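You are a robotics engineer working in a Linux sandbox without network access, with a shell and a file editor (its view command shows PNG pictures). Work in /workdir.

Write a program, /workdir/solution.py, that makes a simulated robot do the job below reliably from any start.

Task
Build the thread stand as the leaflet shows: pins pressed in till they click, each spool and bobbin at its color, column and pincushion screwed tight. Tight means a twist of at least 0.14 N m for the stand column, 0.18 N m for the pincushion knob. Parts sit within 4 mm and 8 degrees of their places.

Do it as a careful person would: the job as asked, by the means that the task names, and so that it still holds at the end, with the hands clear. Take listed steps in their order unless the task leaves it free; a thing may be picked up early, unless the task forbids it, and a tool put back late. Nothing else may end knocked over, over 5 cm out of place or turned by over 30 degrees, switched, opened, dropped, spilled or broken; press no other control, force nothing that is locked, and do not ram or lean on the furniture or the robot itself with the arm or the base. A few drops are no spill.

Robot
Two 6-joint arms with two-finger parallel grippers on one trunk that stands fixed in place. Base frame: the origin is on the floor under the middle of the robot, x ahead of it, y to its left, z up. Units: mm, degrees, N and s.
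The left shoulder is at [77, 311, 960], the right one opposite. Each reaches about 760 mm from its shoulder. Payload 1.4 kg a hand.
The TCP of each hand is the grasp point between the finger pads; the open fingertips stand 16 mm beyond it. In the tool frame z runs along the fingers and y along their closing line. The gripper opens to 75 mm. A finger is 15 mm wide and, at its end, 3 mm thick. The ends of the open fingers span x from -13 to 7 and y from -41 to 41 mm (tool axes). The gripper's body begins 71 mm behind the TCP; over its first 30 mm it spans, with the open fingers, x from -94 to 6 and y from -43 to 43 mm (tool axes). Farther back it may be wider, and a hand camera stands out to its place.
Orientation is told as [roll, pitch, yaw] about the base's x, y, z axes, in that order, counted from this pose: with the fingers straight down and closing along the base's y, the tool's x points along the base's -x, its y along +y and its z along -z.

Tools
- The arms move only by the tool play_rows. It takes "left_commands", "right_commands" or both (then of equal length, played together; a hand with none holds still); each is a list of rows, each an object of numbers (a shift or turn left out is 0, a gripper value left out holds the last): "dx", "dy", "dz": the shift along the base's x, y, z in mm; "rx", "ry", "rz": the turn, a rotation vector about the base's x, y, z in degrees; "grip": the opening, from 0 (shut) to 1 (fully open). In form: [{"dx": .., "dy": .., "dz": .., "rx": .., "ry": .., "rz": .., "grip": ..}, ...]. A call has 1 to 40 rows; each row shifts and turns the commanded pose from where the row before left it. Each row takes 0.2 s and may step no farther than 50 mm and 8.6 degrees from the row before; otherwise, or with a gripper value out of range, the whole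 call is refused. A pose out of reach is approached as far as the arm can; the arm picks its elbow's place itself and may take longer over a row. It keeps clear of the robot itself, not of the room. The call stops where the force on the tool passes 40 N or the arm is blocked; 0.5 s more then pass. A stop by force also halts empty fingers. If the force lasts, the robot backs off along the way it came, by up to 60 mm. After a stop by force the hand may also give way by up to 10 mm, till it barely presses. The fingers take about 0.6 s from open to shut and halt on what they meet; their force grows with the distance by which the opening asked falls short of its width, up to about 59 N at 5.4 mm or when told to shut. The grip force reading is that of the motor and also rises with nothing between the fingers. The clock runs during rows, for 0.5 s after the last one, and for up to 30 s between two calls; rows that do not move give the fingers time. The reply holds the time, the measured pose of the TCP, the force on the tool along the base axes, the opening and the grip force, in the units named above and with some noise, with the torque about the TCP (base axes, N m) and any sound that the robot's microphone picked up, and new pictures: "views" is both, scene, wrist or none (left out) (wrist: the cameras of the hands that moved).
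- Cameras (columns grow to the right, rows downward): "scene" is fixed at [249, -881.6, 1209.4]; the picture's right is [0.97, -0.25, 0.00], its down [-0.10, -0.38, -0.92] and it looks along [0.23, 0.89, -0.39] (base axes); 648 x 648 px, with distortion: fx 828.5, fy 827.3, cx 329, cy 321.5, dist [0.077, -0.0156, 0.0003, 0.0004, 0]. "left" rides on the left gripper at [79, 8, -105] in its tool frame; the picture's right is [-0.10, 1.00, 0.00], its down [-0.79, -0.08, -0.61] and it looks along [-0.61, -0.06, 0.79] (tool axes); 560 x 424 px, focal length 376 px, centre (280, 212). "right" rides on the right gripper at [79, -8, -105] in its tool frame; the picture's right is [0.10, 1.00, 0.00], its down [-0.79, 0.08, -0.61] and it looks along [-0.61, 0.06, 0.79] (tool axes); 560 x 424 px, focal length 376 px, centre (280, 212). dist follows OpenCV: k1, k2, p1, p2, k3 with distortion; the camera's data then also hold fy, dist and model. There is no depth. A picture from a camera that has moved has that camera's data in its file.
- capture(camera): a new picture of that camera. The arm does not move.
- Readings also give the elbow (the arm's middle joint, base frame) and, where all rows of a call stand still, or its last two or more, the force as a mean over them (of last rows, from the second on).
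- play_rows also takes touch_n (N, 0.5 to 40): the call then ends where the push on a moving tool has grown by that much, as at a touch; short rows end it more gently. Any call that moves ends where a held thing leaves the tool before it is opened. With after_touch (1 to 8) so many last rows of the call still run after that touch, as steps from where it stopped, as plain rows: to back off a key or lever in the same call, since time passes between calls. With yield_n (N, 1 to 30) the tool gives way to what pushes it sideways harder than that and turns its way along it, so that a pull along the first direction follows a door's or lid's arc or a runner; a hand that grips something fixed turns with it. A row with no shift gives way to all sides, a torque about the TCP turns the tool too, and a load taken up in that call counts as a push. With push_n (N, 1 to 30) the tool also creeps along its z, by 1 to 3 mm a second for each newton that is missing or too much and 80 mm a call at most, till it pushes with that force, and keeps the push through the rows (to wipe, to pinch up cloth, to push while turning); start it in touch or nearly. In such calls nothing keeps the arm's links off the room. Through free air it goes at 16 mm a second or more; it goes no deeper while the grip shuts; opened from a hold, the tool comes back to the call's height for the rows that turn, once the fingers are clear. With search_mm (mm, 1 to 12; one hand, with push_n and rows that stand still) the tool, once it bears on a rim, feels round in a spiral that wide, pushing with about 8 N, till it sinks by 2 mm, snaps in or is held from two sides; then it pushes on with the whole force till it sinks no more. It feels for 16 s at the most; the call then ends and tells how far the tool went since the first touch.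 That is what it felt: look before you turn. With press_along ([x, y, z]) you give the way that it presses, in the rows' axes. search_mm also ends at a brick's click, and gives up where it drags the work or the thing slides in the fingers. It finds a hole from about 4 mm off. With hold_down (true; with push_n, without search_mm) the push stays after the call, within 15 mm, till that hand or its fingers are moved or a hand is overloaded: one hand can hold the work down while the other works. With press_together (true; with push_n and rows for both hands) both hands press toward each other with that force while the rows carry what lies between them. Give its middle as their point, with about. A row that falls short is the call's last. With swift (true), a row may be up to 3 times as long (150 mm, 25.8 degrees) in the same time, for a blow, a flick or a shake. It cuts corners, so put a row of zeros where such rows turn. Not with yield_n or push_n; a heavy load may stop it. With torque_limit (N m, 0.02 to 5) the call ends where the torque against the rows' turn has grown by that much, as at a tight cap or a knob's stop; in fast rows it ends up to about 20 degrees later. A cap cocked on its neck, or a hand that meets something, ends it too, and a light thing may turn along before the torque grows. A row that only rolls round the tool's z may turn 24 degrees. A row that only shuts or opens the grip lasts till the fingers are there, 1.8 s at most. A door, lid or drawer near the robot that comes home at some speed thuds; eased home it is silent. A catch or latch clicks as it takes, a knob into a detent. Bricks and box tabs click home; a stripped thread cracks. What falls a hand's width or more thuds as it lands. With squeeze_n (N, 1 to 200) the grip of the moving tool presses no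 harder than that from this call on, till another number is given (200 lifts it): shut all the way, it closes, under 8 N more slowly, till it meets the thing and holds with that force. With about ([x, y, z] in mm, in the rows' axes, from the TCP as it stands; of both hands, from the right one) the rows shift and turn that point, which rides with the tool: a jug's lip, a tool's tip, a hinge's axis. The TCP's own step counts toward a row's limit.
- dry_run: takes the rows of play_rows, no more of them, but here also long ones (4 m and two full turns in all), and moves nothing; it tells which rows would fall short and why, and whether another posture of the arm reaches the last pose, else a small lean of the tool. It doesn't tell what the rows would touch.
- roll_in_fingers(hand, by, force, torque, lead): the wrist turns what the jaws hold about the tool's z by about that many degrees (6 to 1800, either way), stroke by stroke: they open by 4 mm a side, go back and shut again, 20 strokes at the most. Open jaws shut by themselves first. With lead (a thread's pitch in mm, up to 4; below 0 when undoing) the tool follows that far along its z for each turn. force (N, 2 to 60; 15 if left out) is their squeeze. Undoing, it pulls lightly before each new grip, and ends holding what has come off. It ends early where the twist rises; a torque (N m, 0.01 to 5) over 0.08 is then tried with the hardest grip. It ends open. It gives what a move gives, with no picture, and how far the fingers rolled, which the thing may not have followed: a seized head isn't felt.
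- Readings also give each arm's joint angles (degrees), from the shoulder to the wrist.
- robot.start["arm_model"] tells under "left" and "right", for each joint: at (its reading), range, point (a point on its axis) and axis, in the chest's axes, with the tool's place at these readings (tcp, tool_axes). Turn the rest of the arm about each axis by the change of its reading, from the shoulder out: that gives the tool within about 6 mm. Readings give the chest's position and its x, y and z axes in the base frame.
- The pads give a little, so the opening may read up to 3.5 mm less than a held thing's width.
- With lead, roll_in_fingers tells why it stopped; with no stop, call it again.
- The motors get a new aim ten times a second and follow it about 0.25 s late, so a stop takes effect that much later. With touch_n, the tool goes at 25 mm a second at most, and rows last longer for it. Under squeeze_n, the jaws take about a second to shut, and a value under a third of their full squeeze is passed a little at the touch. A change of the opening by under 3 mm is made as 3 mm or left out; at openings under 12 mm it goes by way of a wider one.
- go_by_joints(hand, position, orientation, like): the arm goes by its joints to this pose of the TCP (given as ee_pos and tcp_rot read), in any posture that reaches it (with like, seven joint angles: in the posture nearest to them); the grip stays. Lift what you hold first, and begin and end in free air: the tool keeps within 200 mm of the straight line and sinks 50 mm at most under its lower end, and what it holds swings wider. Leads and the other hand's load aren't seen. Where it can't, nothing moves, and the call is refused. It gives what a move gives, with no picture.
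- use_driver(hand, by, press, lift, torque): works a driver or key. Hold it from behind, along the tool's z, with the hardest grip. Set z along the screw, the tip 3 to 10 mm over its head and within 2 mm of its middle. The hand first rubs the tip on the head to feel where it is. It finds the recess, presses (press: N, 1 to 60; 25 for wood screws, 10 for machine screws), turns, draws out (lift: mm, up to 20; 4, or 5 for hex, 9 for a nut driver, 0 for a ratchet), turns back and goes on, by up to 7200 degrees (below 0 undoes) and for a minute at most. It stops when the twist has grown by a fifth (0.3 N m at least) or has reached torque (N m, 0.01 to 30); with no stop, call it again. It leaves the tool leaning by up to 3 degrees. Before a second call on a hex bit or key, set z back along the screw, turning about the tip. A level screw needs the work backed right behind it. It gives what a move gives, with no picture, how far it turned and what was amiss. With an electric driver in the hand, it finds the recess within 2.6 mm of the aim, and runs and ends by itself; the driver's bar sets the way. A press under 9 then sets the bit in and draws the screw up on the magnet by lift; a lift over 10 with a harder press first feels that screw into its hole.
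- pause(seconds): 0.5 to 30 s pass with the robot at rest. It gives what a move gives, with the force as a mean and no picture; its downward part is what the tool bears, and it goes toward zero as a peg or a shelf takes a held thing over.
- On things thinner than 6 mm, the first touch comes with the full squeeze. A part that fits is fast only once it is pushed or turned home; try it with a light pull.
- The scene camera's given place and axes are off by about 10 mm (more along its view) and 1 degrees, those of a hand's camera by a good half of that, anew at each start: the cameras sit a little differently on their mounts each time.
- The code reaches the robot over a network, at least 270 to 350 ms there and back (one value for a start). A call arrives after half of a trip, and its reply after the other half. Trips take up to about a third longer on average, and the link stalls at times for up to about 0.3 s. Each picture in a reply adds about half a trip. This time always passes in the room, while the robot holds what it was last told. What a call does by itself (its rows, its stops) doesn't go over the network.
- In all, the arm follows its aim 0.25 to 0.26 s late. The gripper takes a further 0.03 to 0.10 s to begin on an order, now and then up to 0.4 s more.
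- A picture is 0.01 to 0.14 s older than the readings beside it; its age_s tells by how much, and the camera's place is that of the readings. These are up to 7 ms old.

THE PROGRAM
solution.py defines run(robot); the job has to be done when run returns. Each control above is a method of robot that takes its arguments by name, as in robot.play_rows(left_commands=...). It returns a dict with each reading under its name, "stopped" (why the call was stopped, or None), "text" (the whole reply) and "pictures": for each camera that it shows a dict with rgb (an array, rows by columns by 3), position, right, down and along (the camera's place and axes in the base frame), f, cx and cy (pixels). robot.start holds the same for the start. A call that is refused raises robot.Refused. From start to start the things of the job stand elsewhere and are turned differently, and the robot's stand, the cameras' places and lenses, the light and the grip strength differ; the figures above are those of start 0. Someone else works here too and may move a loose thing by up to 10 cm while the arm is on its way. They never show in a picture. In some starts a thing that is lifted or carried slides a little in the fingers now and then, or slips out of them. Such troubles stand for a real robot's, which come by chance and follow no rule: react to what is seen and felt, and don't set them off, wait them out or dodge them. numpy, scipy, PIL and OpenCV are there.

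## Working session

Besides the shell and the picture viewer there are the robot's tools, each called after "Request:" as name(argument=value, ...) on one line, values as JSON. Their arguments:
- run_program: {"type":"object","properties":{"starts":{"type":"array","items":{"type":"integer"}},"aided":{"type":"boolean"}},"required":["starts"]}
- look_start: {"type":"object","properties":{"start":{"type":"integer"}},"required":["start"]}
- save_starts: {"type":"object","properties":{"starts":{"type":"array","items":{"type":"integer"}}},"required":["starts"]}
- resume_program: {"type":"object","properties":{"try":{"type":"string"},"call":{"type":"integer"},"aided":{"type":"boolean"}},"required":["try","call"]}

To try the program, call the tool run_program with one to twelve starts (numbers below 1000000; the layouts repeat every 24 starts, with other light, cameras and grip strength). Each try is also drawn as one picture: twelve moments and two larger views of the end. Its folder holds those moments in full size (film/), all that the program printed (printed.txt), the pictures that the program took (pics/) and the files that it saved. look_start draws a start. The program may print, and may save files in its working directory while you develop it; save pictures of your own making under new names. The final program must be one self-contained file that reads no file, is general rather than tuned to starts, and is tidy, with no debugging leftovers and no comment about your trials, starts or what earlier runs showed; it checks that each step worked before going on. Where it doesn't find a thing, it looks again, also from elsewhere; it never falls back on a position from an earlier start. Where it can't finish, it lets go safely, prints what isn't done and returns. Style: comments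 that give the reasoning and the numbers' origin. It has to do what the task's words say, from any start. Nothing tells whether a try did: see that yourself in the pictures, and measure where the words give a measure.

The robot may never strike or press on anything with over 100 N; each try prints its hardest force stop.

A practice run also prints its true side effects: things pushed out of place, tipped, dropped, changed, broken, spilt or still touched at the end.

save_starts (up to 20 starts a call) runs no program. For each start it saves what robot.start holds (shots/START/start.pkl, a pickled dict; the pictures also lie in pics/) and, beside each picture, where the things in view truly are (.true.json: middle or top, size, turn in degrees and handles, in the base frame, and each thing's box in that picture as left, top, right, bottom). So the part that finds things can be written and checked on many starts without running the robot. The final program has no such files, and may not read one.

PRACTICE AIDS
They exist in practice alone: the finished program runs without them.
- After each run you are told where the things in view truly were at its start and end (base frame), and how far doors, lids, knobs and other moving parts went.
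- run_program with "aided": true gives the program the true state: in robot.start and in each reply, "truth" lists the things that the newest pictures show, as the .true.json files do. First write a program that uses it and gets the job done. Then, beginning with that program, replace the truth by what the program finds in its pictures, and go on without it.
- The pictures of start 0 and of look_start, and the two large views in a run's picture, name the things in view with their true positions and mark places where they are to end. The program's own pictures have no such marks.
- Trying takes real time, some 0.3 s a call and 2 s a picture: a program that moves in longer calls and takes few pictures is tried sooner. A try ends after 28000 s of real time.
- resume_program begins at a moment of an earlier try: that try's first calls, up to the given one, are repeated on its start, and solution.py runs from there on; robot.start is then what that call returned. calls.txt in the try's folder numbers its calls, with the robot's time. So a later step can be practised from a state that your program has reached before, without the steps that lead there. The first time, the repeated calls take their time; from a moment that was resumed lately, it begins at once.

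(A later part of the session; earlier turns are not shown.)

```bash
cd /workdir; cat src/90_build.py
```

```text
# ---------------------------------------------------------------------------
# Building the stand
# ---------------------------------------------------------------------------

# The leaflet's steps. The pins may go into their holes in any order.
CENTRE = np.zeros(3)
STEPS = [[Seat(COLUMN, CENTRE, 772, 785)],
         [Seat(PIN, SITES[name], 760.5, 772.1) for name in COLOURS],
         *[[Seat(SPOOLS[name], SITES[name], 772.1, 835.5)] for name in COLOURS],
         *[[Seat(BOBBINS[name], SITES[name], 817.1, 835.5)] for name in COLOURS],
         [Seat(THIMBLE, SITES["peg"], 771.5, 785.5)],
         [Seat(DISH, CENTRE, 867, 881.3)],
         [Seat(CUSHION, CENTRE, 870.5, 881.3)]]
# These parts go in only a few mm by their weight; so much shows that they have. For the others it is 4.5.
SHORT_ENTRIES = {PIN: 3.0, COLUMN: 3.0, CUSHION: 2.5}
# A rim is felt for down to 7 mm below where it should be, and farther with a pin, which may have tipped unseen.
DEEPEST_FEEL = {PIN: 12}
# The task's tolerance for a part's place.
TOLERANCE = 4.0
# The twist that is aimed at, over what free turning reads: about twice what the task
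# asks for, since the reading is reckoned from the motors.
TWISTS = {COLUMN: 0.30, CUSHION: 0.35}
# Where a part is tried next if it bears on a rim, along and across the camera's sight (mm).
# Holes take their parts from about 1.4 mm off, and the distance is what is least sure.
OFFSETS_TO_TRY = [(0, 0), (0, 0), (1.7, 0), (-1.7, 0), (0, 0), (0, 1.5), (0, -1.5), (3.2, 0), (-3.2, 0)]


class Builder(Hands):
    def __init__(self, robot):
        super().__init__(robot)
        # The parts on the base by their seats, and the seats whose parts are fully home.
        self.mounted, self.done = {}, set()
        # Where the base stood when it was last found handy, and the troubles since the last pick.
        self.handy, self.setbacks = None, 0
        self.refused = robot.Refused

    def draw_base_near(self):
        """Slide the base, by its stud or its column, to where both hands can work on it from above."""
        if self.handy is not None and apart(self.handy, self.table.base.p) < 25:
            return
        self.find_base()
        shift = self.planner.nearer_base() - self.table.base.p
        handle = max(self.table.fitted(), key=lambda part: (part.shape is COLUMN, part.shape is STUD))

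        def cost(hold):
            p, R = hold.grasp.hand(hold.thing)
            q = hold.arm.joints_for(p + shift, R)
            return np.inf if q is None else hold.cost + strain(q) + abs(hold.grasp.lean)

        holds = [self.planner.hold(arm, grasp, handle)
                 for arm in self.arms for grasp in grasps_of(handle.shape) if norm(shift) > 25]
        hold = min(filter(None, holds), key=cost, default=None)
        if hold and cost(hold) < np.inf:
            self.slide_base(hold, shift)
            self.find_base()
        self.handy = self.table.base.p.copy()

    def slide_base(self, hold, shift):
        arm, grasp, handle, self.grasp = hold.arm, hold.grasp, hold.thing, hold.grasp
        arm.grip(grasp.opening)
        self.sight_base(self.go(arm, arm.joints_for(*grasp.hand(handle, hold.rise))))
        if apart(self.table.base.p, handle.p) > 10:
            raise Trouble("the base is not where it was")
        p, R = grasp.hand(Thing(handle.shape, at_height(self.table.base.p, handle.p[2]), handle.R))
        arm.line(p, R, 25)
        arm.settle(p, R, within=1.4, point=grasp.pad, tries=6)
        self.close(arm, grasp, handle.shape)
        try:
            arm.line(p + shift, R, 40, free=False)
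        finally:
            self.table.base.p += at_height(arm.pose()[0] - p, 0)
            self.let_go(arm, 45)

    # -- Fitting a part

    def aim(self, arm, seat, R, carried=False):
        """Look at the held part and the base. Returns the hand's pose that puts the one on the other's seat."""
        view = arm.view()
        held = self.sight_held(view, carried)
        # Making up for more would take the hand out of the room that was planned for it.
        if angle(R @ held.axis, UP) > 8 * DEG:
            raise Trouble(f"the {seat.shape.name} has tipped in the fingers")
        return hand_for(held, R, seat.on(self.sight_base(view)))

    def depth(self, arm, seat, p, R):
        """How far the held part's foot is below the rim that it is to pass, if this pose would seat it."""
        above = arm.held.carried(*arm.pose()).at(0) - arm.held.carried(p, R).at(0)
        return seat.entry - seat.foot - above[2]

    def sink_and_aim(self, arm, seat, p, R, depth):
        arm.sink(depth - self.depth(arm, seat, p, R), 3.5)
        return self.aim(arm, seat, R)

    def bearing_aim(self, arm, seat, p, R):
        """The held part rests on the rim. If it seems to be below that, it is nearer along the camera's sight."""
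        depth, sight = self.depth(arm, seat, p, R), arm.held.at(0) - arm.lens()[0]
        if abs(depth) > DEEPEST_FEEL.get(seat.shape, 7) - 1:
            raise Trouble(f"the {seat.shape.name} does not come down where it should")
        held = arm.held.carried(sight * depth / (arm.pose()[1] @ sight)[2], np.eye(3))
        foot = held.at(0)
        # A pin whose foot is that far off has swung about the pads.
        tipped = swing(held.axis * [1, 0, 1], (self.grasp.pad - foot) * [1, 0, 1])
        if seat.shape is PIN and norm(turn_of(tipped)) > 4 * DEG:
            held = held.relative(foot, np.eye(3)).carried(foot, tipped)
        arm.held, self.gripped, self.felt = held, held, True
        return self.aim(arm, seat, R)

    def feel_rim(self, arm, seat, p, R):
        """Set the part down beside its hole. That touch tells its distance, which a picture hardly does."""
        travel, things = seat.entry - seat.foot, self.table.fitted()
        beside = max((p + travel * UP + side * R[:, 1] for side in (-7.5, 7.5)),
                     key=lambda p: self.table.elbow_room(p, R, arm.opening, things, 25))
        self.hover(arm, beside, R, arm.held.at(0), gap=9, within=1.4, tries=4)
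        p, R = self.bearing_aim(arm, seat, *self.sink_and_aim(arm, seat, p, R, DEEPEST_FEEL.get(seat.shape, 7)))
        arm.rise(6)
        return p, R

    def insert(self, hold, seat):
        """Bring the held part into its hole or onto its spike, as far as it goes."""
        arm = hold.arm
        hold, R, view = self.carry(hold)
        if apart(seat.on(self.sight_base(view)).p, hold.thing.p) > 10:
            raise Trouble("the base is not where it was")
        p, R = self.aim(arm, seat, R, carried=True)
        enough = SHORT_ENTRIES.get(seat.shape, 4.5)
        if seat.shape in (*SHORT_ENTRIES, *FREEDOMS):
            p, R = self.feel_rim(arm, seat, p, R)
        for along, sideways in OFFSETS_TO_TRY:
            offset = (seat.entry - seat.foot) * UP + along * unit(at_height(-R[:, 0], 0)) + sideways * R[:, 1]
            for _ in range(4):
                if not self.hover(arm, p + offset, R, arm.held.at(0)):
                    break
                p, R = self.aim(arm, seat, R)
            p, R = self.sink_and_aim(arm, seat, p, R, enough + 3)
            if self.depth(arm, seat, p, R) > enough:
                if self.lower(arm, seat, p, R):
                    return
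                (p, R), self.felt = self.aim(arm, seat, R, carried=True), False
            if not self.felt:
                p, R = self.bearing_aim(arm, seat, p, R)
            arm.rise(6)
        raise Trouble(f"the {seat.shape.name} does not go into its place")

    def lower(self, arm, seat, p, R):
        """Take a part that seems started the rest of its way down. Returns whether it truly was."""
        if seat.shape is PIN:
            # Beyond this force the pin slides through the fingers.
            return self.press(arm, p, R, arm.held.at(0), 24)
        if arm.pose()[0][2] - p[2] > 12:
            arm.line(p + 3 * UP, R, 25, free=False)
        arm.sink(arm.pose()[0][2] - p[2] + 1, 3 if seat.shape in TWISTS else 2)
        return self.felt or self.depth(arm, seat, *self.aim(arm, seat, R)) > 7

    def press(self, arm, p, R, point, most):
        """Press a pin on to a pose, harder and harder, till it clicks. Returns whether it is in its hole.

        There it goes almost freely to 5 mm from home, where one on the rim stays at 11.
        The arm gives by about 0.2 mm for each newton, and may be stopped as blocked.
        """
        arm.clicked = inside = False
        with contextlib.suppress(Trouble):
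            for force in range(3, most + 1, 3):
                # An aim far below a pin that sticks would swing the wrist forward and tip the pin.
                short = 0 if inside else max(arm.pose()[0][2] - p[2] - 5, 0)
                if (q := arm.joints_for(p + short * UP, R, spare=5 * DEG)) is None:
                    break
                arm.follow([q + arm.press_lead(q, -force * UP)], free=False)
                here, turned = arm.pose()
                miss = here + turned @ point - p - R @ point
                if arm.clicked or norm(miss[:2]) > 5 + 0.15 * force:
                    break
                inside |= miss[2] + 0.2 * force < 7.1
                if force >= 15 and not inside:
                    break
        arm.relax()
        return arm.clicked or inside

    def press_top(self, seat):
        """Press a started pin home with the shut fingers' ends. Push fits take up to about 25 N."""
        holds = [self.planner.seated(arm, Grasp(PIN, lean * DEG, PIN.height, FINGER_APEX[2]), seat)
                 for arm in self.arms for lean in range(0, 25, 6)]
        hold = min(filter(None, holds), key=lambda hold: hold.cost + 9 * hold.grasp.lean, default=None)
        if hold is None:
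            raise Trouble("the pin's top is out of reach")
        arm, grasp, self.grasp = hold.arm, hold.grasp, hold.grasp
        arm.grip(0)
        view, presses = self.go(arm, arm.joints_for(*grasp.hand(hold.thing, hold.rise))), 0
        for _ in range(4):
            pin = self.off_seat(seat, view)
            p, R = grasp.hand(Thing(PIN, seat.on(self.sight_base(view)).p, hold.thing.R))
            self.hover(arm, p + at_height(pin.at(PIN.height) if pin else CENTRE, 4), R, grasp.pad, gap=11)
            arm.sink(arm.pose()[0][2] - p[2] + 8, 3)
            arm.clicked = False
            # Fingers that have missed the top sink on beside it.
            if arm.pose()[0][2] > p[2] - 5.5:
                self.press(arm, p, R, grasp.pad, 30)
                presses += 1
            self.withdraw(arm, 30)
            view = arm.view()
            if arm.clicked:
                return view
            if presses == 3:
                print("A pin was pressed as hard as the arm can, but no click was heard.")
                return view
        raise Trouble("the fingers miss the pin's top")

    def mount(self, hold, seat):
        """Bring the held part as far home as it goes, and let go of it."""
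        arm = hold.arm
        try:
            self.insert(hold, seat)
        except Trouble:
            # A part that slips out right over its seat may well have landed on it.
            if not self.has_dropped(arm) or apart(arm.held.carried(*arm.pose()).p, hold.thing.p) > 10:
                raise
            arm.clicked = False
        self.mounted[seat] = seat.part()
        self.table.base.shape.parts.append(self.mounted[seat])
        if seat.shape is PIN and arm.clicked:
            self.done.add(seat)
        self.let_go(arm, hold.rise)
        return arm.view()

    def unmount(self, seat):
        self.table.base.shape.parts.remove(self.mounted.pop(seat))
        self.done.discard(seat)

    def lift_off(self, seat, height):
        """Take a part that has stuck on its way down off its spike again."""
        holds = [self.planner.seated(arm, grasp, seat) for arm in self.arms for grasp in grasps_of(seat.shape)]
        if hold := min(filter(None, holds), key=lambda hold: hold.cost + hold.grasp.cost, default=None):
            hold.thing.p[2] += height
            try:
                self.pick(hold, hold.thing, [])
            finally:
                if hold.arm.held:
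                    self.unmount(seat)

    # -- Checking

    def off_seat(self, seat, view):
        """A part on the base as a picture shows it, from the middle of its seat; None if it does not show it."""
        base = self.sight_base(view)
        target = seat.on(base)
        others = [base] + [part.carried(base.p, base.R) for part in base.shape.parts if part is not self.mounted[seat]]
        if seat.shape is PIN and seat not in self.done:
            # Until it has clicked, it stands about 4 mm high and may lean by 6 degrees.
            pin = target.relative(target.at(0), np.eye(3))
            tried = [pin.carried(target.at(4), turn(np.array([a, b, 0]) * DEG))
                     for a, b in itertools.product(range(-6, 7, 2), repeat=2)]
        else:
            tried = [target.carried(height * UP, np.eye(3)) for height in np.arange(-1, seat.entry - seat.foot + 2)]
        start = max(tried, key=lambda thing: view.agreement(thing.outline(view, others)))
        seen = fit(start, [view], (0.4, 0.4, 1), (2, 2, 1), others=others, pivot=start.at(0))
        # The thimble mirrors the wood, so the bare peg could pass for it.
        if seat.shape is THIMBLE:
            peg = next(part for part in others if part.shape is PEG)
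            if fit(peg, [view], (0.4, 0.4, 0.4), (0.2, 0.2, 1), others=others).support > 0.5:
                return None
        return seen.relative(target.p, np.eye(3)) if seen.support > 0.42 and seen.evidence > 15 else None

    def check(self, seat, views, limit=np.inf):
        """How far over its seat a part is. It is looked at from several sides before it counts
        as lost, or as higher than the limit."""
        views, place, heights = list(views), seat.on(self.table.base).p, []
        arm = views[-1].arm if views else self.nearest_arm(place)
        for index in range(len(views) + 3):
            if index == len(views):
                views.append(self.go(arm, self.planner.viewpoint(arm, place, views, 200)))
            with contextlib.suppress(Trouble):
                if part := self.off_seat(seat, views[index]):
                    heights.append(part.p[2])
                    if part.p[2] < limit:
                        break
        if heights:
            return min(heights)
        self.find_base()
        if apart(seat.on(self.table.base).p, place) > 15:
            return self.check(seat, [], limit)
        self.unmount(seat)
        self.table.mislay(seat.shape, place)
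        raise Trouble(f"the {seat.shape.name} is not in its place")

    # -- Threads

    def swing_round(self, arm, pose, axis_point, angles, push=0.0, **options):
        """Turn the hand from a pose about an upright axis, through these angles, pressing down."""
        p, R = pose
        goals = [arm.joints_for(axis_point + rot_z(a) @ (p - axis_point), rot_z(a) @ R, spare=5 * DEG) for a in angles]
        if any(q is None for q in goals):
            raise Trouble(f"the {arm.side} arm cannot turn that far")
        arm.follow([q + arm.press_lead(q, -push * UP) for q in goals], free=False, **options)
        return -arm.reply[arm.side + "_torque"][2] * np.sign(angles[-1] - angles[0])

    def screw(self, seat):
        """Turn a started part down, stroke by stroke, and tighten it."""
        part = seat.on(self.table.base).carried(4 * UP, np.eye(3))
        hold, sweep = max((self.planner.stroke(arm, part) for arm in self.arms), key=lambda stroke: stroke[1])
        if hold is None:
            raise Trouble(f"no hand can turn the {seat.shape.name}")
        arm, grasp, self.grasp = hold.arm, hold.grasp, hold.grasp
        arm.grip(grasp.opening)
        view = self.go(arm, arm.joints_for(*grasp.hand(hold.thing, hold.rise)))
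        # What the twist reads while the thread runs free; the joints' friction alone gives about this.
        middle, free = part.p, [0.07]
        # The threads take about four turns.
        for _ in range(int(10 * 360 * DEG / sweep)):
            seen = self.off_seat(seat, view)
            if seen is None or apart(middle, self.table.base.p) > 20:
                raise Trouble(f"the {seat.shape.name} is not where it was")
            height = max(seen.p[2], 0)
            middle = seat.on(self.table.base).p + height * UP
            pose = grasp.hand(Thing(seat.shape, middle, hold.thing.R))
            if norm(pose[0] - arm.pose()[0]) > 3:
                arm.line(*pose, 35)
                arm.settle(*pose, within=2.2, point=grasp.pad, tries=4)
            self.close(arm, grasp, seat.shape)
            # The fingers have drawn the part between them.
            p, R = arm.pose()
            middle = middle - R[:, 1] * ((middle - p) @ R[:, 1])
            turned = self.turn_down(arm, middle, sweep, sweep if height > 3 else 33 * DEG, free, TWISTS[seat.shape])
            if turned is None:
                self.let_go(arm, 45)
                return arm.view()
            arm.relax()
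            arm.grip(grasp.opening)
            self.swing_round(arm, grasp.hand(Thing(seat.shape, middle, hold.thing.R)), middle,
                             np.linspace(-turned, 0, int(turned / (7.5 * DEG)) + 2), views="wrist")
            view = arm.view()
        raise Trouble(f"the {seat.shape.name} does not get tight")

    def turn_down(self, arm, middle, sweep, piece, free, tight):
        """One clockwise stroke, in pieces. Returns its angle, or None once the twist has grown by `tight`.

        The base is held only by its friction on the table, so the hand presses down:
        lightly while the thread runs free, and hard for the last degrees.
        """
        pose, turned = arm.pose(), 0.0
        while turned < sweep - 1e-6:
            step = min(sweep - turned, piece)
            angles = np.linspace(turned, turned + step, int(step / (7 * DEG)) + 2)[1:]
            twist, turned = self.swing_round(arm, pose, middle, -angles, 4), angles[-1]
            if twist < np.median(free) + 0.13:
                free.append(twist)
                continue
            for turned in turned + np.arange(12) * 1.5 * DEG:
                twist = self.swing_round(arm, pose, middle, -turned + np.array([1, 0.5, 0]) * DEG, 12)
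                if twist > np.median(free) + tight:
                    return None
        return turned

    # -- The job

    def fetch(self, seats):
        """Get a part for one of some seats into a hand. Returns the hold in which it is to end,
        and the seat, which is None if it has to be set down first."""
        for arm in self.arms:
            if arm.held:
                # After trouble a new grasp may do better. A pin would topple, so it is kept longer.
                grasp = self.grasp.as_seen(arm.held)
                ends = [(hold, seat) for seat in seats if (hold := self.planner.seated(arm, grasp, seat))]
                if ends and self.setbacks < (5 if arm.held.shape is PIN else 3):
                    return min(ends, key=lambda end: end[0].cost)
                self.put_aside(arm)
        self.draw_base_near()
        thing, views = self.find(seats[0].shape)
        pick, put, seat = self.planner.route(thing, seats)
        self.setbacks = 0
        self.pick(pick, thing, views)
        return put, seat

    def advance(self, seats):
        """One move of a part toward one of some seats, and all that it then takes to get it home."""
        seat, views = next((seat for seat in seats if seat in self.mounted), None), []
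        if seat is None:
            hold, seat = self.fetch(seats)
            if seat is None:
                return self.put(hold)
            views = [self.mount(hold, seat)]
        if seat.shape in (PIN, *TWISTS) and seat not in self.done:
            self.check(seat, views)
            views = [self.press_top(seat) if seat.shape is PIN else self.screw(seat)]
        # A pin's top is too faint against the column to tell its height; the click has done that.
        limit = np.inf if seat.shape is PIN else TOLERANCE
        if (height := self.check(seat, views, limit)) > limit:
            if seat.shape not in TWISTS:
                self.lift_off(seat, height)
            raise Trouble(f"the {seat.shape.name} stayed {height:.0f} mm short of its place")
        self.done.add(seat)

    def persist(self, step, *arguments, tries=4):
        """Do a step; after trouble, get the hands clear and try it anew."""
        for _ in range(tries):
            try:
                if self.planner:
                    self.recover()
                return step(*arguments)
            except (Trouble, self.refused) as trouble:
                print("Trouble:", trouble)
                self.setbacks += 1
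        raise Trouble("too much went wrong")

    def build(self, steps):
        for seats in steps:
            # A part may be set down twice on its way.
            for _ in range(5 * len(seats)):
                if free := [seat for seat in seats if seat not in self.done]:
                    self.persist(self.advance, free, tries=10)
            if not self.done.issuperset(seats):
                raise Trouble(f"the {seats[0].shape.name} did not get to its place")

    def audit(self):
        """Look the whole stand over. The pins are hidden by now, but the spools stand on them."""
        middle = at_height(self.table.base.p, 825)
        views = [view for arm in self.arms for view in self.look_at(arm, middle, 2, 270)]
        for seat in [seat for seat in self.mounted if seat.shape is not PIN]:
            self.check(seat, views)

    def finish(self):
        """Leave the hands empty and clear of everything."""
        for arm in self.arms:
            if arm.held:
                self.put_aside(arm)
            arm.grip(FULL_OPENING)
            self.park(arm)


def run(robot):
    builder = Builder(robot)
    try:
        builder.persist(builder.survey)
        for _ in range(2):
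            builder.build(STEPS)
            builder.persist(builder.audit)
            if all(builder.done.issuperset(seats) for seats in STEPS):
                break
    except Trouble as trouble:
        print("Giving up:", trouble)
    with contextlib.suppress(Trouble):
        builder.persist(builder.finish)
    missing = [seat.shape.name for seats in STEPS for seat in seats if seat not in builder.done]
    print("Not done: " + ", ".join(missing) if missing else "The thread stand is built.")
```

```bash
cd /workdir; cat src/20_hand.py src/30_arm.py
```

```text
# ---------------------------------------------------------------------------
# The hand's shape, in the tool frame. The task gives the finger ends and the
# body; the rest is measured from pictures that one hand took of the other.
# ---------------------------------------------------------------------------

FULL_OPENING = 75.0
# Cuts through a finger: z, from x, to x, and its thickness at these two ends.
FINGER_CUTS = np.array([(16, -6, 6, 3, 3.5), (8, -13, 6, 3.5, 4.8), (1, -20, 6, 4, 6), (-9, -26, 6, 5, 8),
                        (-22, -34, 6, 8, 14), (-43, -51, 6, 14, 23), (-50, -64, 6, 17, 26),
                        (-64, -92, 6, 20, 26)], float)
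# The corner of a finger's end that the camera sees as its apex (x, y beyond the pad, z).
FINGER_APEX = np.array([5.5, 2.3, 16.0])
# The carriage that the fingers ride on begins here (x, z).
CARRIAGE_EDGE = (12.0, -71.0)
# Boxes round the body, the wrist, the camera (of either hand) and its rod.
HAND_BOXES = np.array([[(-96, -46, -170), (12, 46, -69)], [(-118, -50, -270), (0, 50, -160)],
                       [(72, -21, -133), (104, 21, -101)], [(-20, -15, -124), (80, 15, -106)]], float)
# The camera is a cube of 24 mm that leans within its box.
CAMERA_CORNERS = [(x, y, z) for x, z in ((71, -115), (90, -100), (105, -119)) for y in (-21, 21)]


def finger_corners(cut, opening, side):
    z, back, front, thin, thick = cut
    corners = np.array([(back, 0, z), (front, 0, z), (back, thin, z), (front, thick, z)])
    return (corners + [0, opening / 2, 0]) * [1, side, 1]


@functools.lru_cache(None)
def hand_corners(opening):
    """The points of the hand that come lowest, however it leans."""
    fingers = [finger_corners(cut, opening, side) for cut in FINGER_CUTS for side in (-1, 1)]
    return np.vstack(fingers + [list(itertools.product(*box.T)) for box in HAND_BOXES[:2]] + [CAMERA_CORNERS])


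def hand_distance(points, opening):
    """About how far points (tool frame) are from the hand; below 0 inside."""
    x, y, z = points.T
    depths, backs, _, _, thicknesses = FINGER_CUTS[::-1].T
    beyond = abs(y) - opening / 2
    # The factors allow for the slant of the finger's back and outer face.
    gaps = [np.array([np.maximum(0.75 * (np.interp(z, depths, backs) - x), x - 6),
                      np.maximum(-beyond, 0.92 * (beyond - np.interp(z, depths, thicknesses))),
                      np.maximum(z - 16, -70 - z)])]
    gaps += [np.maximum(low - points, points - high).T for low, high in HAND_BOXES]
    gaps = np.array(gaps)
    return (np.sqrt((np.maximum(gaps, 0) ** 2).sum(1)) + np.minimum(gaps.max(1), 0)).min(0)


def camera_mount(sign):
    """Place and axes (right, down, along) of a hand's camera as the task gives them."""
    along = unit([-0.6092, -0.0597 * sign, 0.7908])
    right = unit([-0.0974 * sign, 0.9953, 0.0])
    down = unit(cross(along, right))
    return np.array([79.0, 8.0 * sign, -105.0]), np.array([cross(down, along), down, along]).T


# ---------------------------------------------------------------------------
# The arms
# ---------------------------------------------------------------------------

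# What lies between an arm's readings and its true pose, with the value that is
# expected and its spread. The task tells of some mm and 2 to 6 degrees in all,
# and of about 5 mm and 0.6 degrees for the camera's mount.
OFFSETS, BACKLASH, SAG = slice(0, 6), slice(6, 12), slice(12, 15)
FOOT_SHIFT, FOOT_TURN, LENS_SHIFT, LENS_TURN = (slice(i, i + 3) for i in (15, 18, 21, 24))
ERROR_MEAN = np.r_[np.zeros(6), np.array([-.15, -.06, -.02, -.04, -.11, -.1, .45, -.5, .2]) * DEG,
                   np.zeros(12)]
ERROR_SPREAD = np.r_[np.array([2, 2, 2, 4, 4, 4] + [.06] * 6 + [.3] * 3) * DEG,
                     [12] * 3, [.7 * DEG] * 3, [6] * 3, [.6 * DEG] * 3]
# A joint sticks till its command leads it by about this much, backward and forward.
FRICTION_LEAD = np.array([[-.45, -1.9, -1.1, -.8, -.8, -.8], [.45, 1.4, .7, .8, .8, .8]]) * DEG
# N mm for each radian that a command leads beyond that, from pressing on the table.
STIFFNESS = np.array([80, 80, 80, 20, 10, 10]) * 1000.0
# How far each joint moves the fingers (mm per radian), roughly.
LEVERS = np.array([500, 520, 400, 230, 170, 60.0])
# How far (mm) a nudge of each joint may miss: the elbow and the wrist's pitch start with a jerk.
JERKS = np.array([0.25, 0.2, 1.5, 0.6, 0.45, 0.2])
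ROW_KEYS = ("dx", "dy", "dz", "rx", "ry", "rz")


def gravity_levers(q):
    """How far out the weight hangs from shoulder, elbow and wrist, about 1 at full reach."""
    fore = q[1] + q[2] - math.pi / 2
    level = math.cos(fore + q[3])
    elbow = FOREARM * math.cos(fore) + FOREARM_RISE * math.sin(fore) + WRIST * level
    wrist = (WRIST + 130 * math.cos(q[4])) * level
    return np.array([(UPPER_ARM * math.sin(q[1]) + elbow) / 400, elbow / 400, wrist / 200])


class Arm:
    """One arm. Poses are true ones, as far as `errors` has been calibrated."""

    def __init__(self, robot, side):
        self.robot, self.side = robot, side
        self.sign = 1 if side == "left" else -1
        self.root = np.array([60.0, 300.0 * self.sign, 960.0])
        self.mount = camera_mount(self.sign)
        self.errors = ERROR_MEAN.copy()
        self.lead, self.effort = FRICTION_LEAD.copy(), np.full((2, 6), 0.85)
        # `held` is the part between the fingers, in the tool frame.
        self.white, self.held, self.clicked = None, None, False
        self.read(robot.start)
        self.command = self.motors.copy()

    # -- Readings and poses

    def read(self, reply):
        """The joints are worked out from the TCP's reading, which has finer steps than theirs."""
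        roll, pitch, yaw = np.array(reply[self.side + "_tcp_rot"]) * DEG
        R = rot_z(yaw) @ rot_y(pitch) @ rot_x(roll) @ FINGERS_DOWN
        self.motors = inverse(self.root, np.array(reply[self.side + "_ee_pos"]), R)
        self.opening = reply[self.side + "_gripper_width"]
        self.reply = reply
        self.clicked |= "snap" in str(reply.get("heard"))

    @property
    def going(self):
        """Which way each motor presses on its link, from -1 to 1."""
        return np.tanh((self.command - self.motors) / (0.15 * DEG))

    @property
    def q(self):
        """The links' angles: they trail the motors by their backlash."""
        return self.motors + self.errors[BACKLASH] * self.going

    def pose_at(self, q, errors=None):
        e = self.errors if errors is None else errors
        true = q + e[OFFSETS]
        true[1:4] += e[SAG] * gravity_levers(true)
        p, R = forward(np.zeros(3), true)
        foot = turn(e[FOOT_TURN])
        return self.root + e[FOOT_SHIFT] + foot @ p, foot @ R

    def pose(self):
        return self.pose_at(self.q)

    def lens(self, errors=None):
        """The camera's pose in the tool frame."""
        e = self.errors if errors is None else errors
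        return self.mount[0] + e[LENS_SHIFT], turn(e[LENS_TURN]) @ self.mount[1]

    def joints_for(self, p, R, spare=0.0):
        """Link angles for a true pose, or None if they pass the planning range by more than `spare`."""
        e = self.errors
        foot = turn(-e[FOOT_TURN])
        q = inverse(np.zeros(3), foot @ (p - self.root - e[FOOT_SHIFT]), foot @ R)
        if q is None:
            return None
        q[1:4] -= e[SAG] * gravity_levers(q)
        q -= e[OFFSETS]
        return q if (q > JOINT_LOW - spare).all() and (q < JOINT_HIGH + spare).all() else None

    # -- Moves

    def send(self, commands, **options):
        """Play joint commands as rows, split where a row would pass 50 mm or 8.6 degrees."""
        rows, last = [], self.command
        p, R = forward(self.root, last)
        for command in commands:
            p1, R1 = forward(self.root, command)
            parts = int(max(norm(p1 - p) / 45, norm(turn_of(R1 @ R.T)) / (7.8 * DEG))) + 1
            for part in range(1, parts + 1):
                between = last + (command - last) * part / parts
                p1, R1 = forward(self.root, between)
                step = np.r_[p1 - p, turn_of(R1 @ R.T) / DEG]
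                rows.append((dict(zip(ROW_KEYS, step.tolist())), between))
                p, R = p1, R1
            last = command
        for first in range(0, len(rows), 40):
            chunk = rows[first:first + 40]
            self.read(self.robot.play_rows(**{self.side + "_commands": [r for r, _ in chunk]}, **options))
            self.command = chunk[-1][1]
            short = [value for key, value in self.reply.items() if "out of reach" in key]
            if self.reply["stopped"] or short:
                why = self.reply["stopped"] or short[0]
                self.take_hold()
                raise Trouble(f"the {self.side} arm was stopped: {why}")

    def take_hold(self):
        """After a stop the commanded pose is unknown, so it is set anew where the arm is."""
        self.command = self.motors
        self.read(self.robot.go_by_joints(hand=self.side, position=self.reply[self.side + "_ee_pos"],
                                          orientation=self.reply[self.side + "_tcp_rot"]))

    def follow(self, goals, slack=0.6, free=True, **options):
        """Pass through link angles, a row each, with every joint led by its friction.

        A joint that is within `slack` mm of its goal is left standing. In free air
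        the lead that each joint ends with is kept for the next move.
        """
        at, command, commands = self.q, self.command, []
        going, moved = np.zeros(6), np.zeros(6)
        for goal in goals:
            off = goal - at
            moving = (abs(off) * LEVERS > slack) | (off * going > 0)
            moved = np.where(moving & (off * going < 0), 0, moved) + off * moving
            going = np.where(moving, np.sign(off), going)
            at = np.where(moving, goal, at)
            lead = np.where(going > 0, self.lead[1], self.lead[0]) - self.errors[BACKLASH] * going
            command = np.where(moving, goal + lead, command)
            commands.append(command)
        self.send(commands + [command], **options)
        if free:
            lead = self.command - self.motors
            for j in np.flatnonzero(abs(moved) > 0.5 * DEG):
                k = int(going[j] > 0)
                self.lead[k, j] += 0.4 * np.clip(lead[j] - self.lead[k, j], -0.6 * DEG, 0.6 * DEG)

    def line(self, p, R, speed, **options):
        """Go straight to a pose."""
        here, turned = self.pose()
        swung = turn_of(R @ turned.T)
        shares = np.linspace(0, 1, int(norm(p - here) / 15 + norm(swung) / 0.15) + 2)[1:]
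        goals = [self.joints_for(here + (p - here) * s, turn(swung * s) @ turned, spare=4 * DEG) for s in shares]
        if any(goal is None for goal in goals):
            raise Trouble(f"the {self.side} arm cannot go straight there")
        self.follow(paced([self.q] + goals, speed), **options)

    def press_lead(self, q, force):
        """How far the command has to lead for the hand to press with a force."""
        return jacobian(q)[:3].T @ force / STIFFNESS

    def relax(self):
        """Stop pressing: bring the command back within the joints' friction."""
        middle = self.lead.mean(0)
        lead = np.clip(self.command - self.motors, *(middle + 0.6 * (self.lead - middle)))
        self.send([(self.command + self.motors + lead) / 2, self.motors + lead])

    def sink(self, way, force):
        """Lower the hand `way` mm, or till it bears on something with about that force.

        The shoulder does it alone, since it starts with hardly a jerk. Its friction may be
        a degree more than was learnt, so it gets up to three more shoves to break loose,
        and one more once it has moved.
        """
        lever = -jacobian(self.q)[2, 1]
        goal, most = self.pose()[0][2] - way, force * lever / STIFFNESS[1]
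        lead, shoves = self.lead[1, 1], 3
        for _ in range(14):
            height, command = self.pose()[0][2], self.command.copy()
            if height < goal + 0.7:
                return
            step = min((height - goal) / lever, most)
            command[1] = self.motors[1] + lead + step
            self.send([command - [0, step * share, 0, 0, 0, 0] for share in (0.7, 0.35, 0, 0)])
            if height - self.pose()[0][2] > 0.6:
                shoves = min(shoves, 1)
            elif lead - self.lead[1, 1] + step > most - 0.2 * DEG and (shoves := shoves - 1) < 0:
                return
            else:
                lead += 0.4 * DEG

    def rise(self, way):
        """Lift the hand by the shoulder alone, which takes a part off a rim without dragging it."""
        step = np.eye(6)[1] * way / jacobian(self.q)[2, 1]
        self.follow([self.q + step * share for share in (0.2, 0.6, 1)], free=False)

    def view(self):
        """The picture that came with the last reply, or else a new one."""
        if self.side not in self.reply["pictures"]:
            self.send([self.command], views="wrist")
        return View(self, self.reply["pictures"][self.side])

    def grip(self, opening, **options):
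        row = {"grip": float(np.clip(opening / FULL_OPENING, 0, 1))}
        self.read(self.robot.play_rows(**{self.side + "_commands": [row]}, **options))

    def settle(self, p, R, within, point, loose=None, tries=8):
        """Nudge the joints till a point of the hand (tool frame) is that near its place.

        Joints break loose with a jerk, so as few as will do are moved; each nudge starts
        gently and grows only while its joint stays stuck. A lean of 4 degrees, a spin of 8
        and a miss of 6 mm along the direction `loose` each count as one millimetre.
        """
        weights = np.diag([1, 1, 1, 14, 14, 7.0])
        if loose is not None:
            weights[:3, :3] -= 5 / 6 * np.outer(loose, loose)
        middle, half = self.lead.mean(0), np.ptp(self.lead, axis=0) / 2
        self.effort += 0.2 * (0.85 - self.effort) * (tries > 0)
        for attempt in range(tries + 1):
            q, (here, turned) = self.q, self.pose()
            miss = weights @ np.r_[p + R @ point - here - turned @ point, turn_of(R @ turned.T)]
            if (off := max(norm(miss[:3]), norm(miss[3:]))) < within or attempt == tries:
                return off
            slopes = jacobian(q)
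            slopes[:3] += np.cross(slopes[3:].T, turned @ point).T
            step = sparse_step(weights @ slopes, miss)
            needed, side = step != 0, ((step > 0).astype(int), np.arange(6))
            way = np.where(needed, np.sign(step), np.sign(self.command - self.motors - middle))
            command = q + middle + way * (half * np.where(needed, self.effort[side], 0.4) - self.errors[BACKLASH])
            self.send([command + 0.8 * step] * 2)
            share = (self.q - q) / np.where(needed, step, 1)
            change = np.where(share < 0.35, 0.15, -0.12 * np.clip(share - 1.2, 0, 3))
            self.effort[side] = np.clip(self.effort[side] + needed * change, 0.2, 1.8)


def sparse_step(slopes, miss):
    """The turn of up to four joints that is likely to leave least of a miss."""
    options = []
    for joints in (list(chosen) for count in range(1, 5) for chosen in itertools.combinations(range(6), count)):
        # A joint goes about a third more or less than it is asked to.
        rows = np.vstack([slopes[:, joints], np.diag(np.linalg.norm(slopes[:, joints], axis=0) / 3)])
        wanted, step = np.r_[miss, np.zeros(len(joints))], np.zeros(6)
        step[joints] = np.linalg.lstsq(rows, wanted, rcond=None)[0]
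        options.append((norm(rows @ step[joints] - wanted) ** 2 + norm(JERKS[joints]) ** 2, step))
    return min(options, key=lambda option: option[0])[1]


def paced(corners, speed):
    """Rows along a line of joint angles, at up to `speed` mm a second, easing in and out."""
    corners = np.array(corners)
    poses = [forward(np.zeros(3), q) for q in corners]
    # A turn counts as the way of a point 250 mm off its axis.
    ways = [max(norm(b[0] - a[0]), 250 * norm(turn_of(b[1] @ a[1].T)), 200 * abs(step).max(), 1e-6)
            for a, b, step in zip(poses, poses[1:], np.diff(corners, axis=0))]
    along = np.r_[0, np.cumsum(ways)]
    row = 0.2 * speed
    count = 1
    while True:
        ease = np.minimum(0.35 * np.arange(1, count + 1), 0.12 * np.arange(count, 0, -1) ** 1.5)
        steps = np.minimum(row, ease * max(row, 20))
        if steps.sum() >= along[-1]:
            break
        count += 1
    marks = np.cumsum(steps) * along[-1] / steps.sum()
    return list(np.array([np.interp(marks, along, joint) for joint in corners.T]).T)
```

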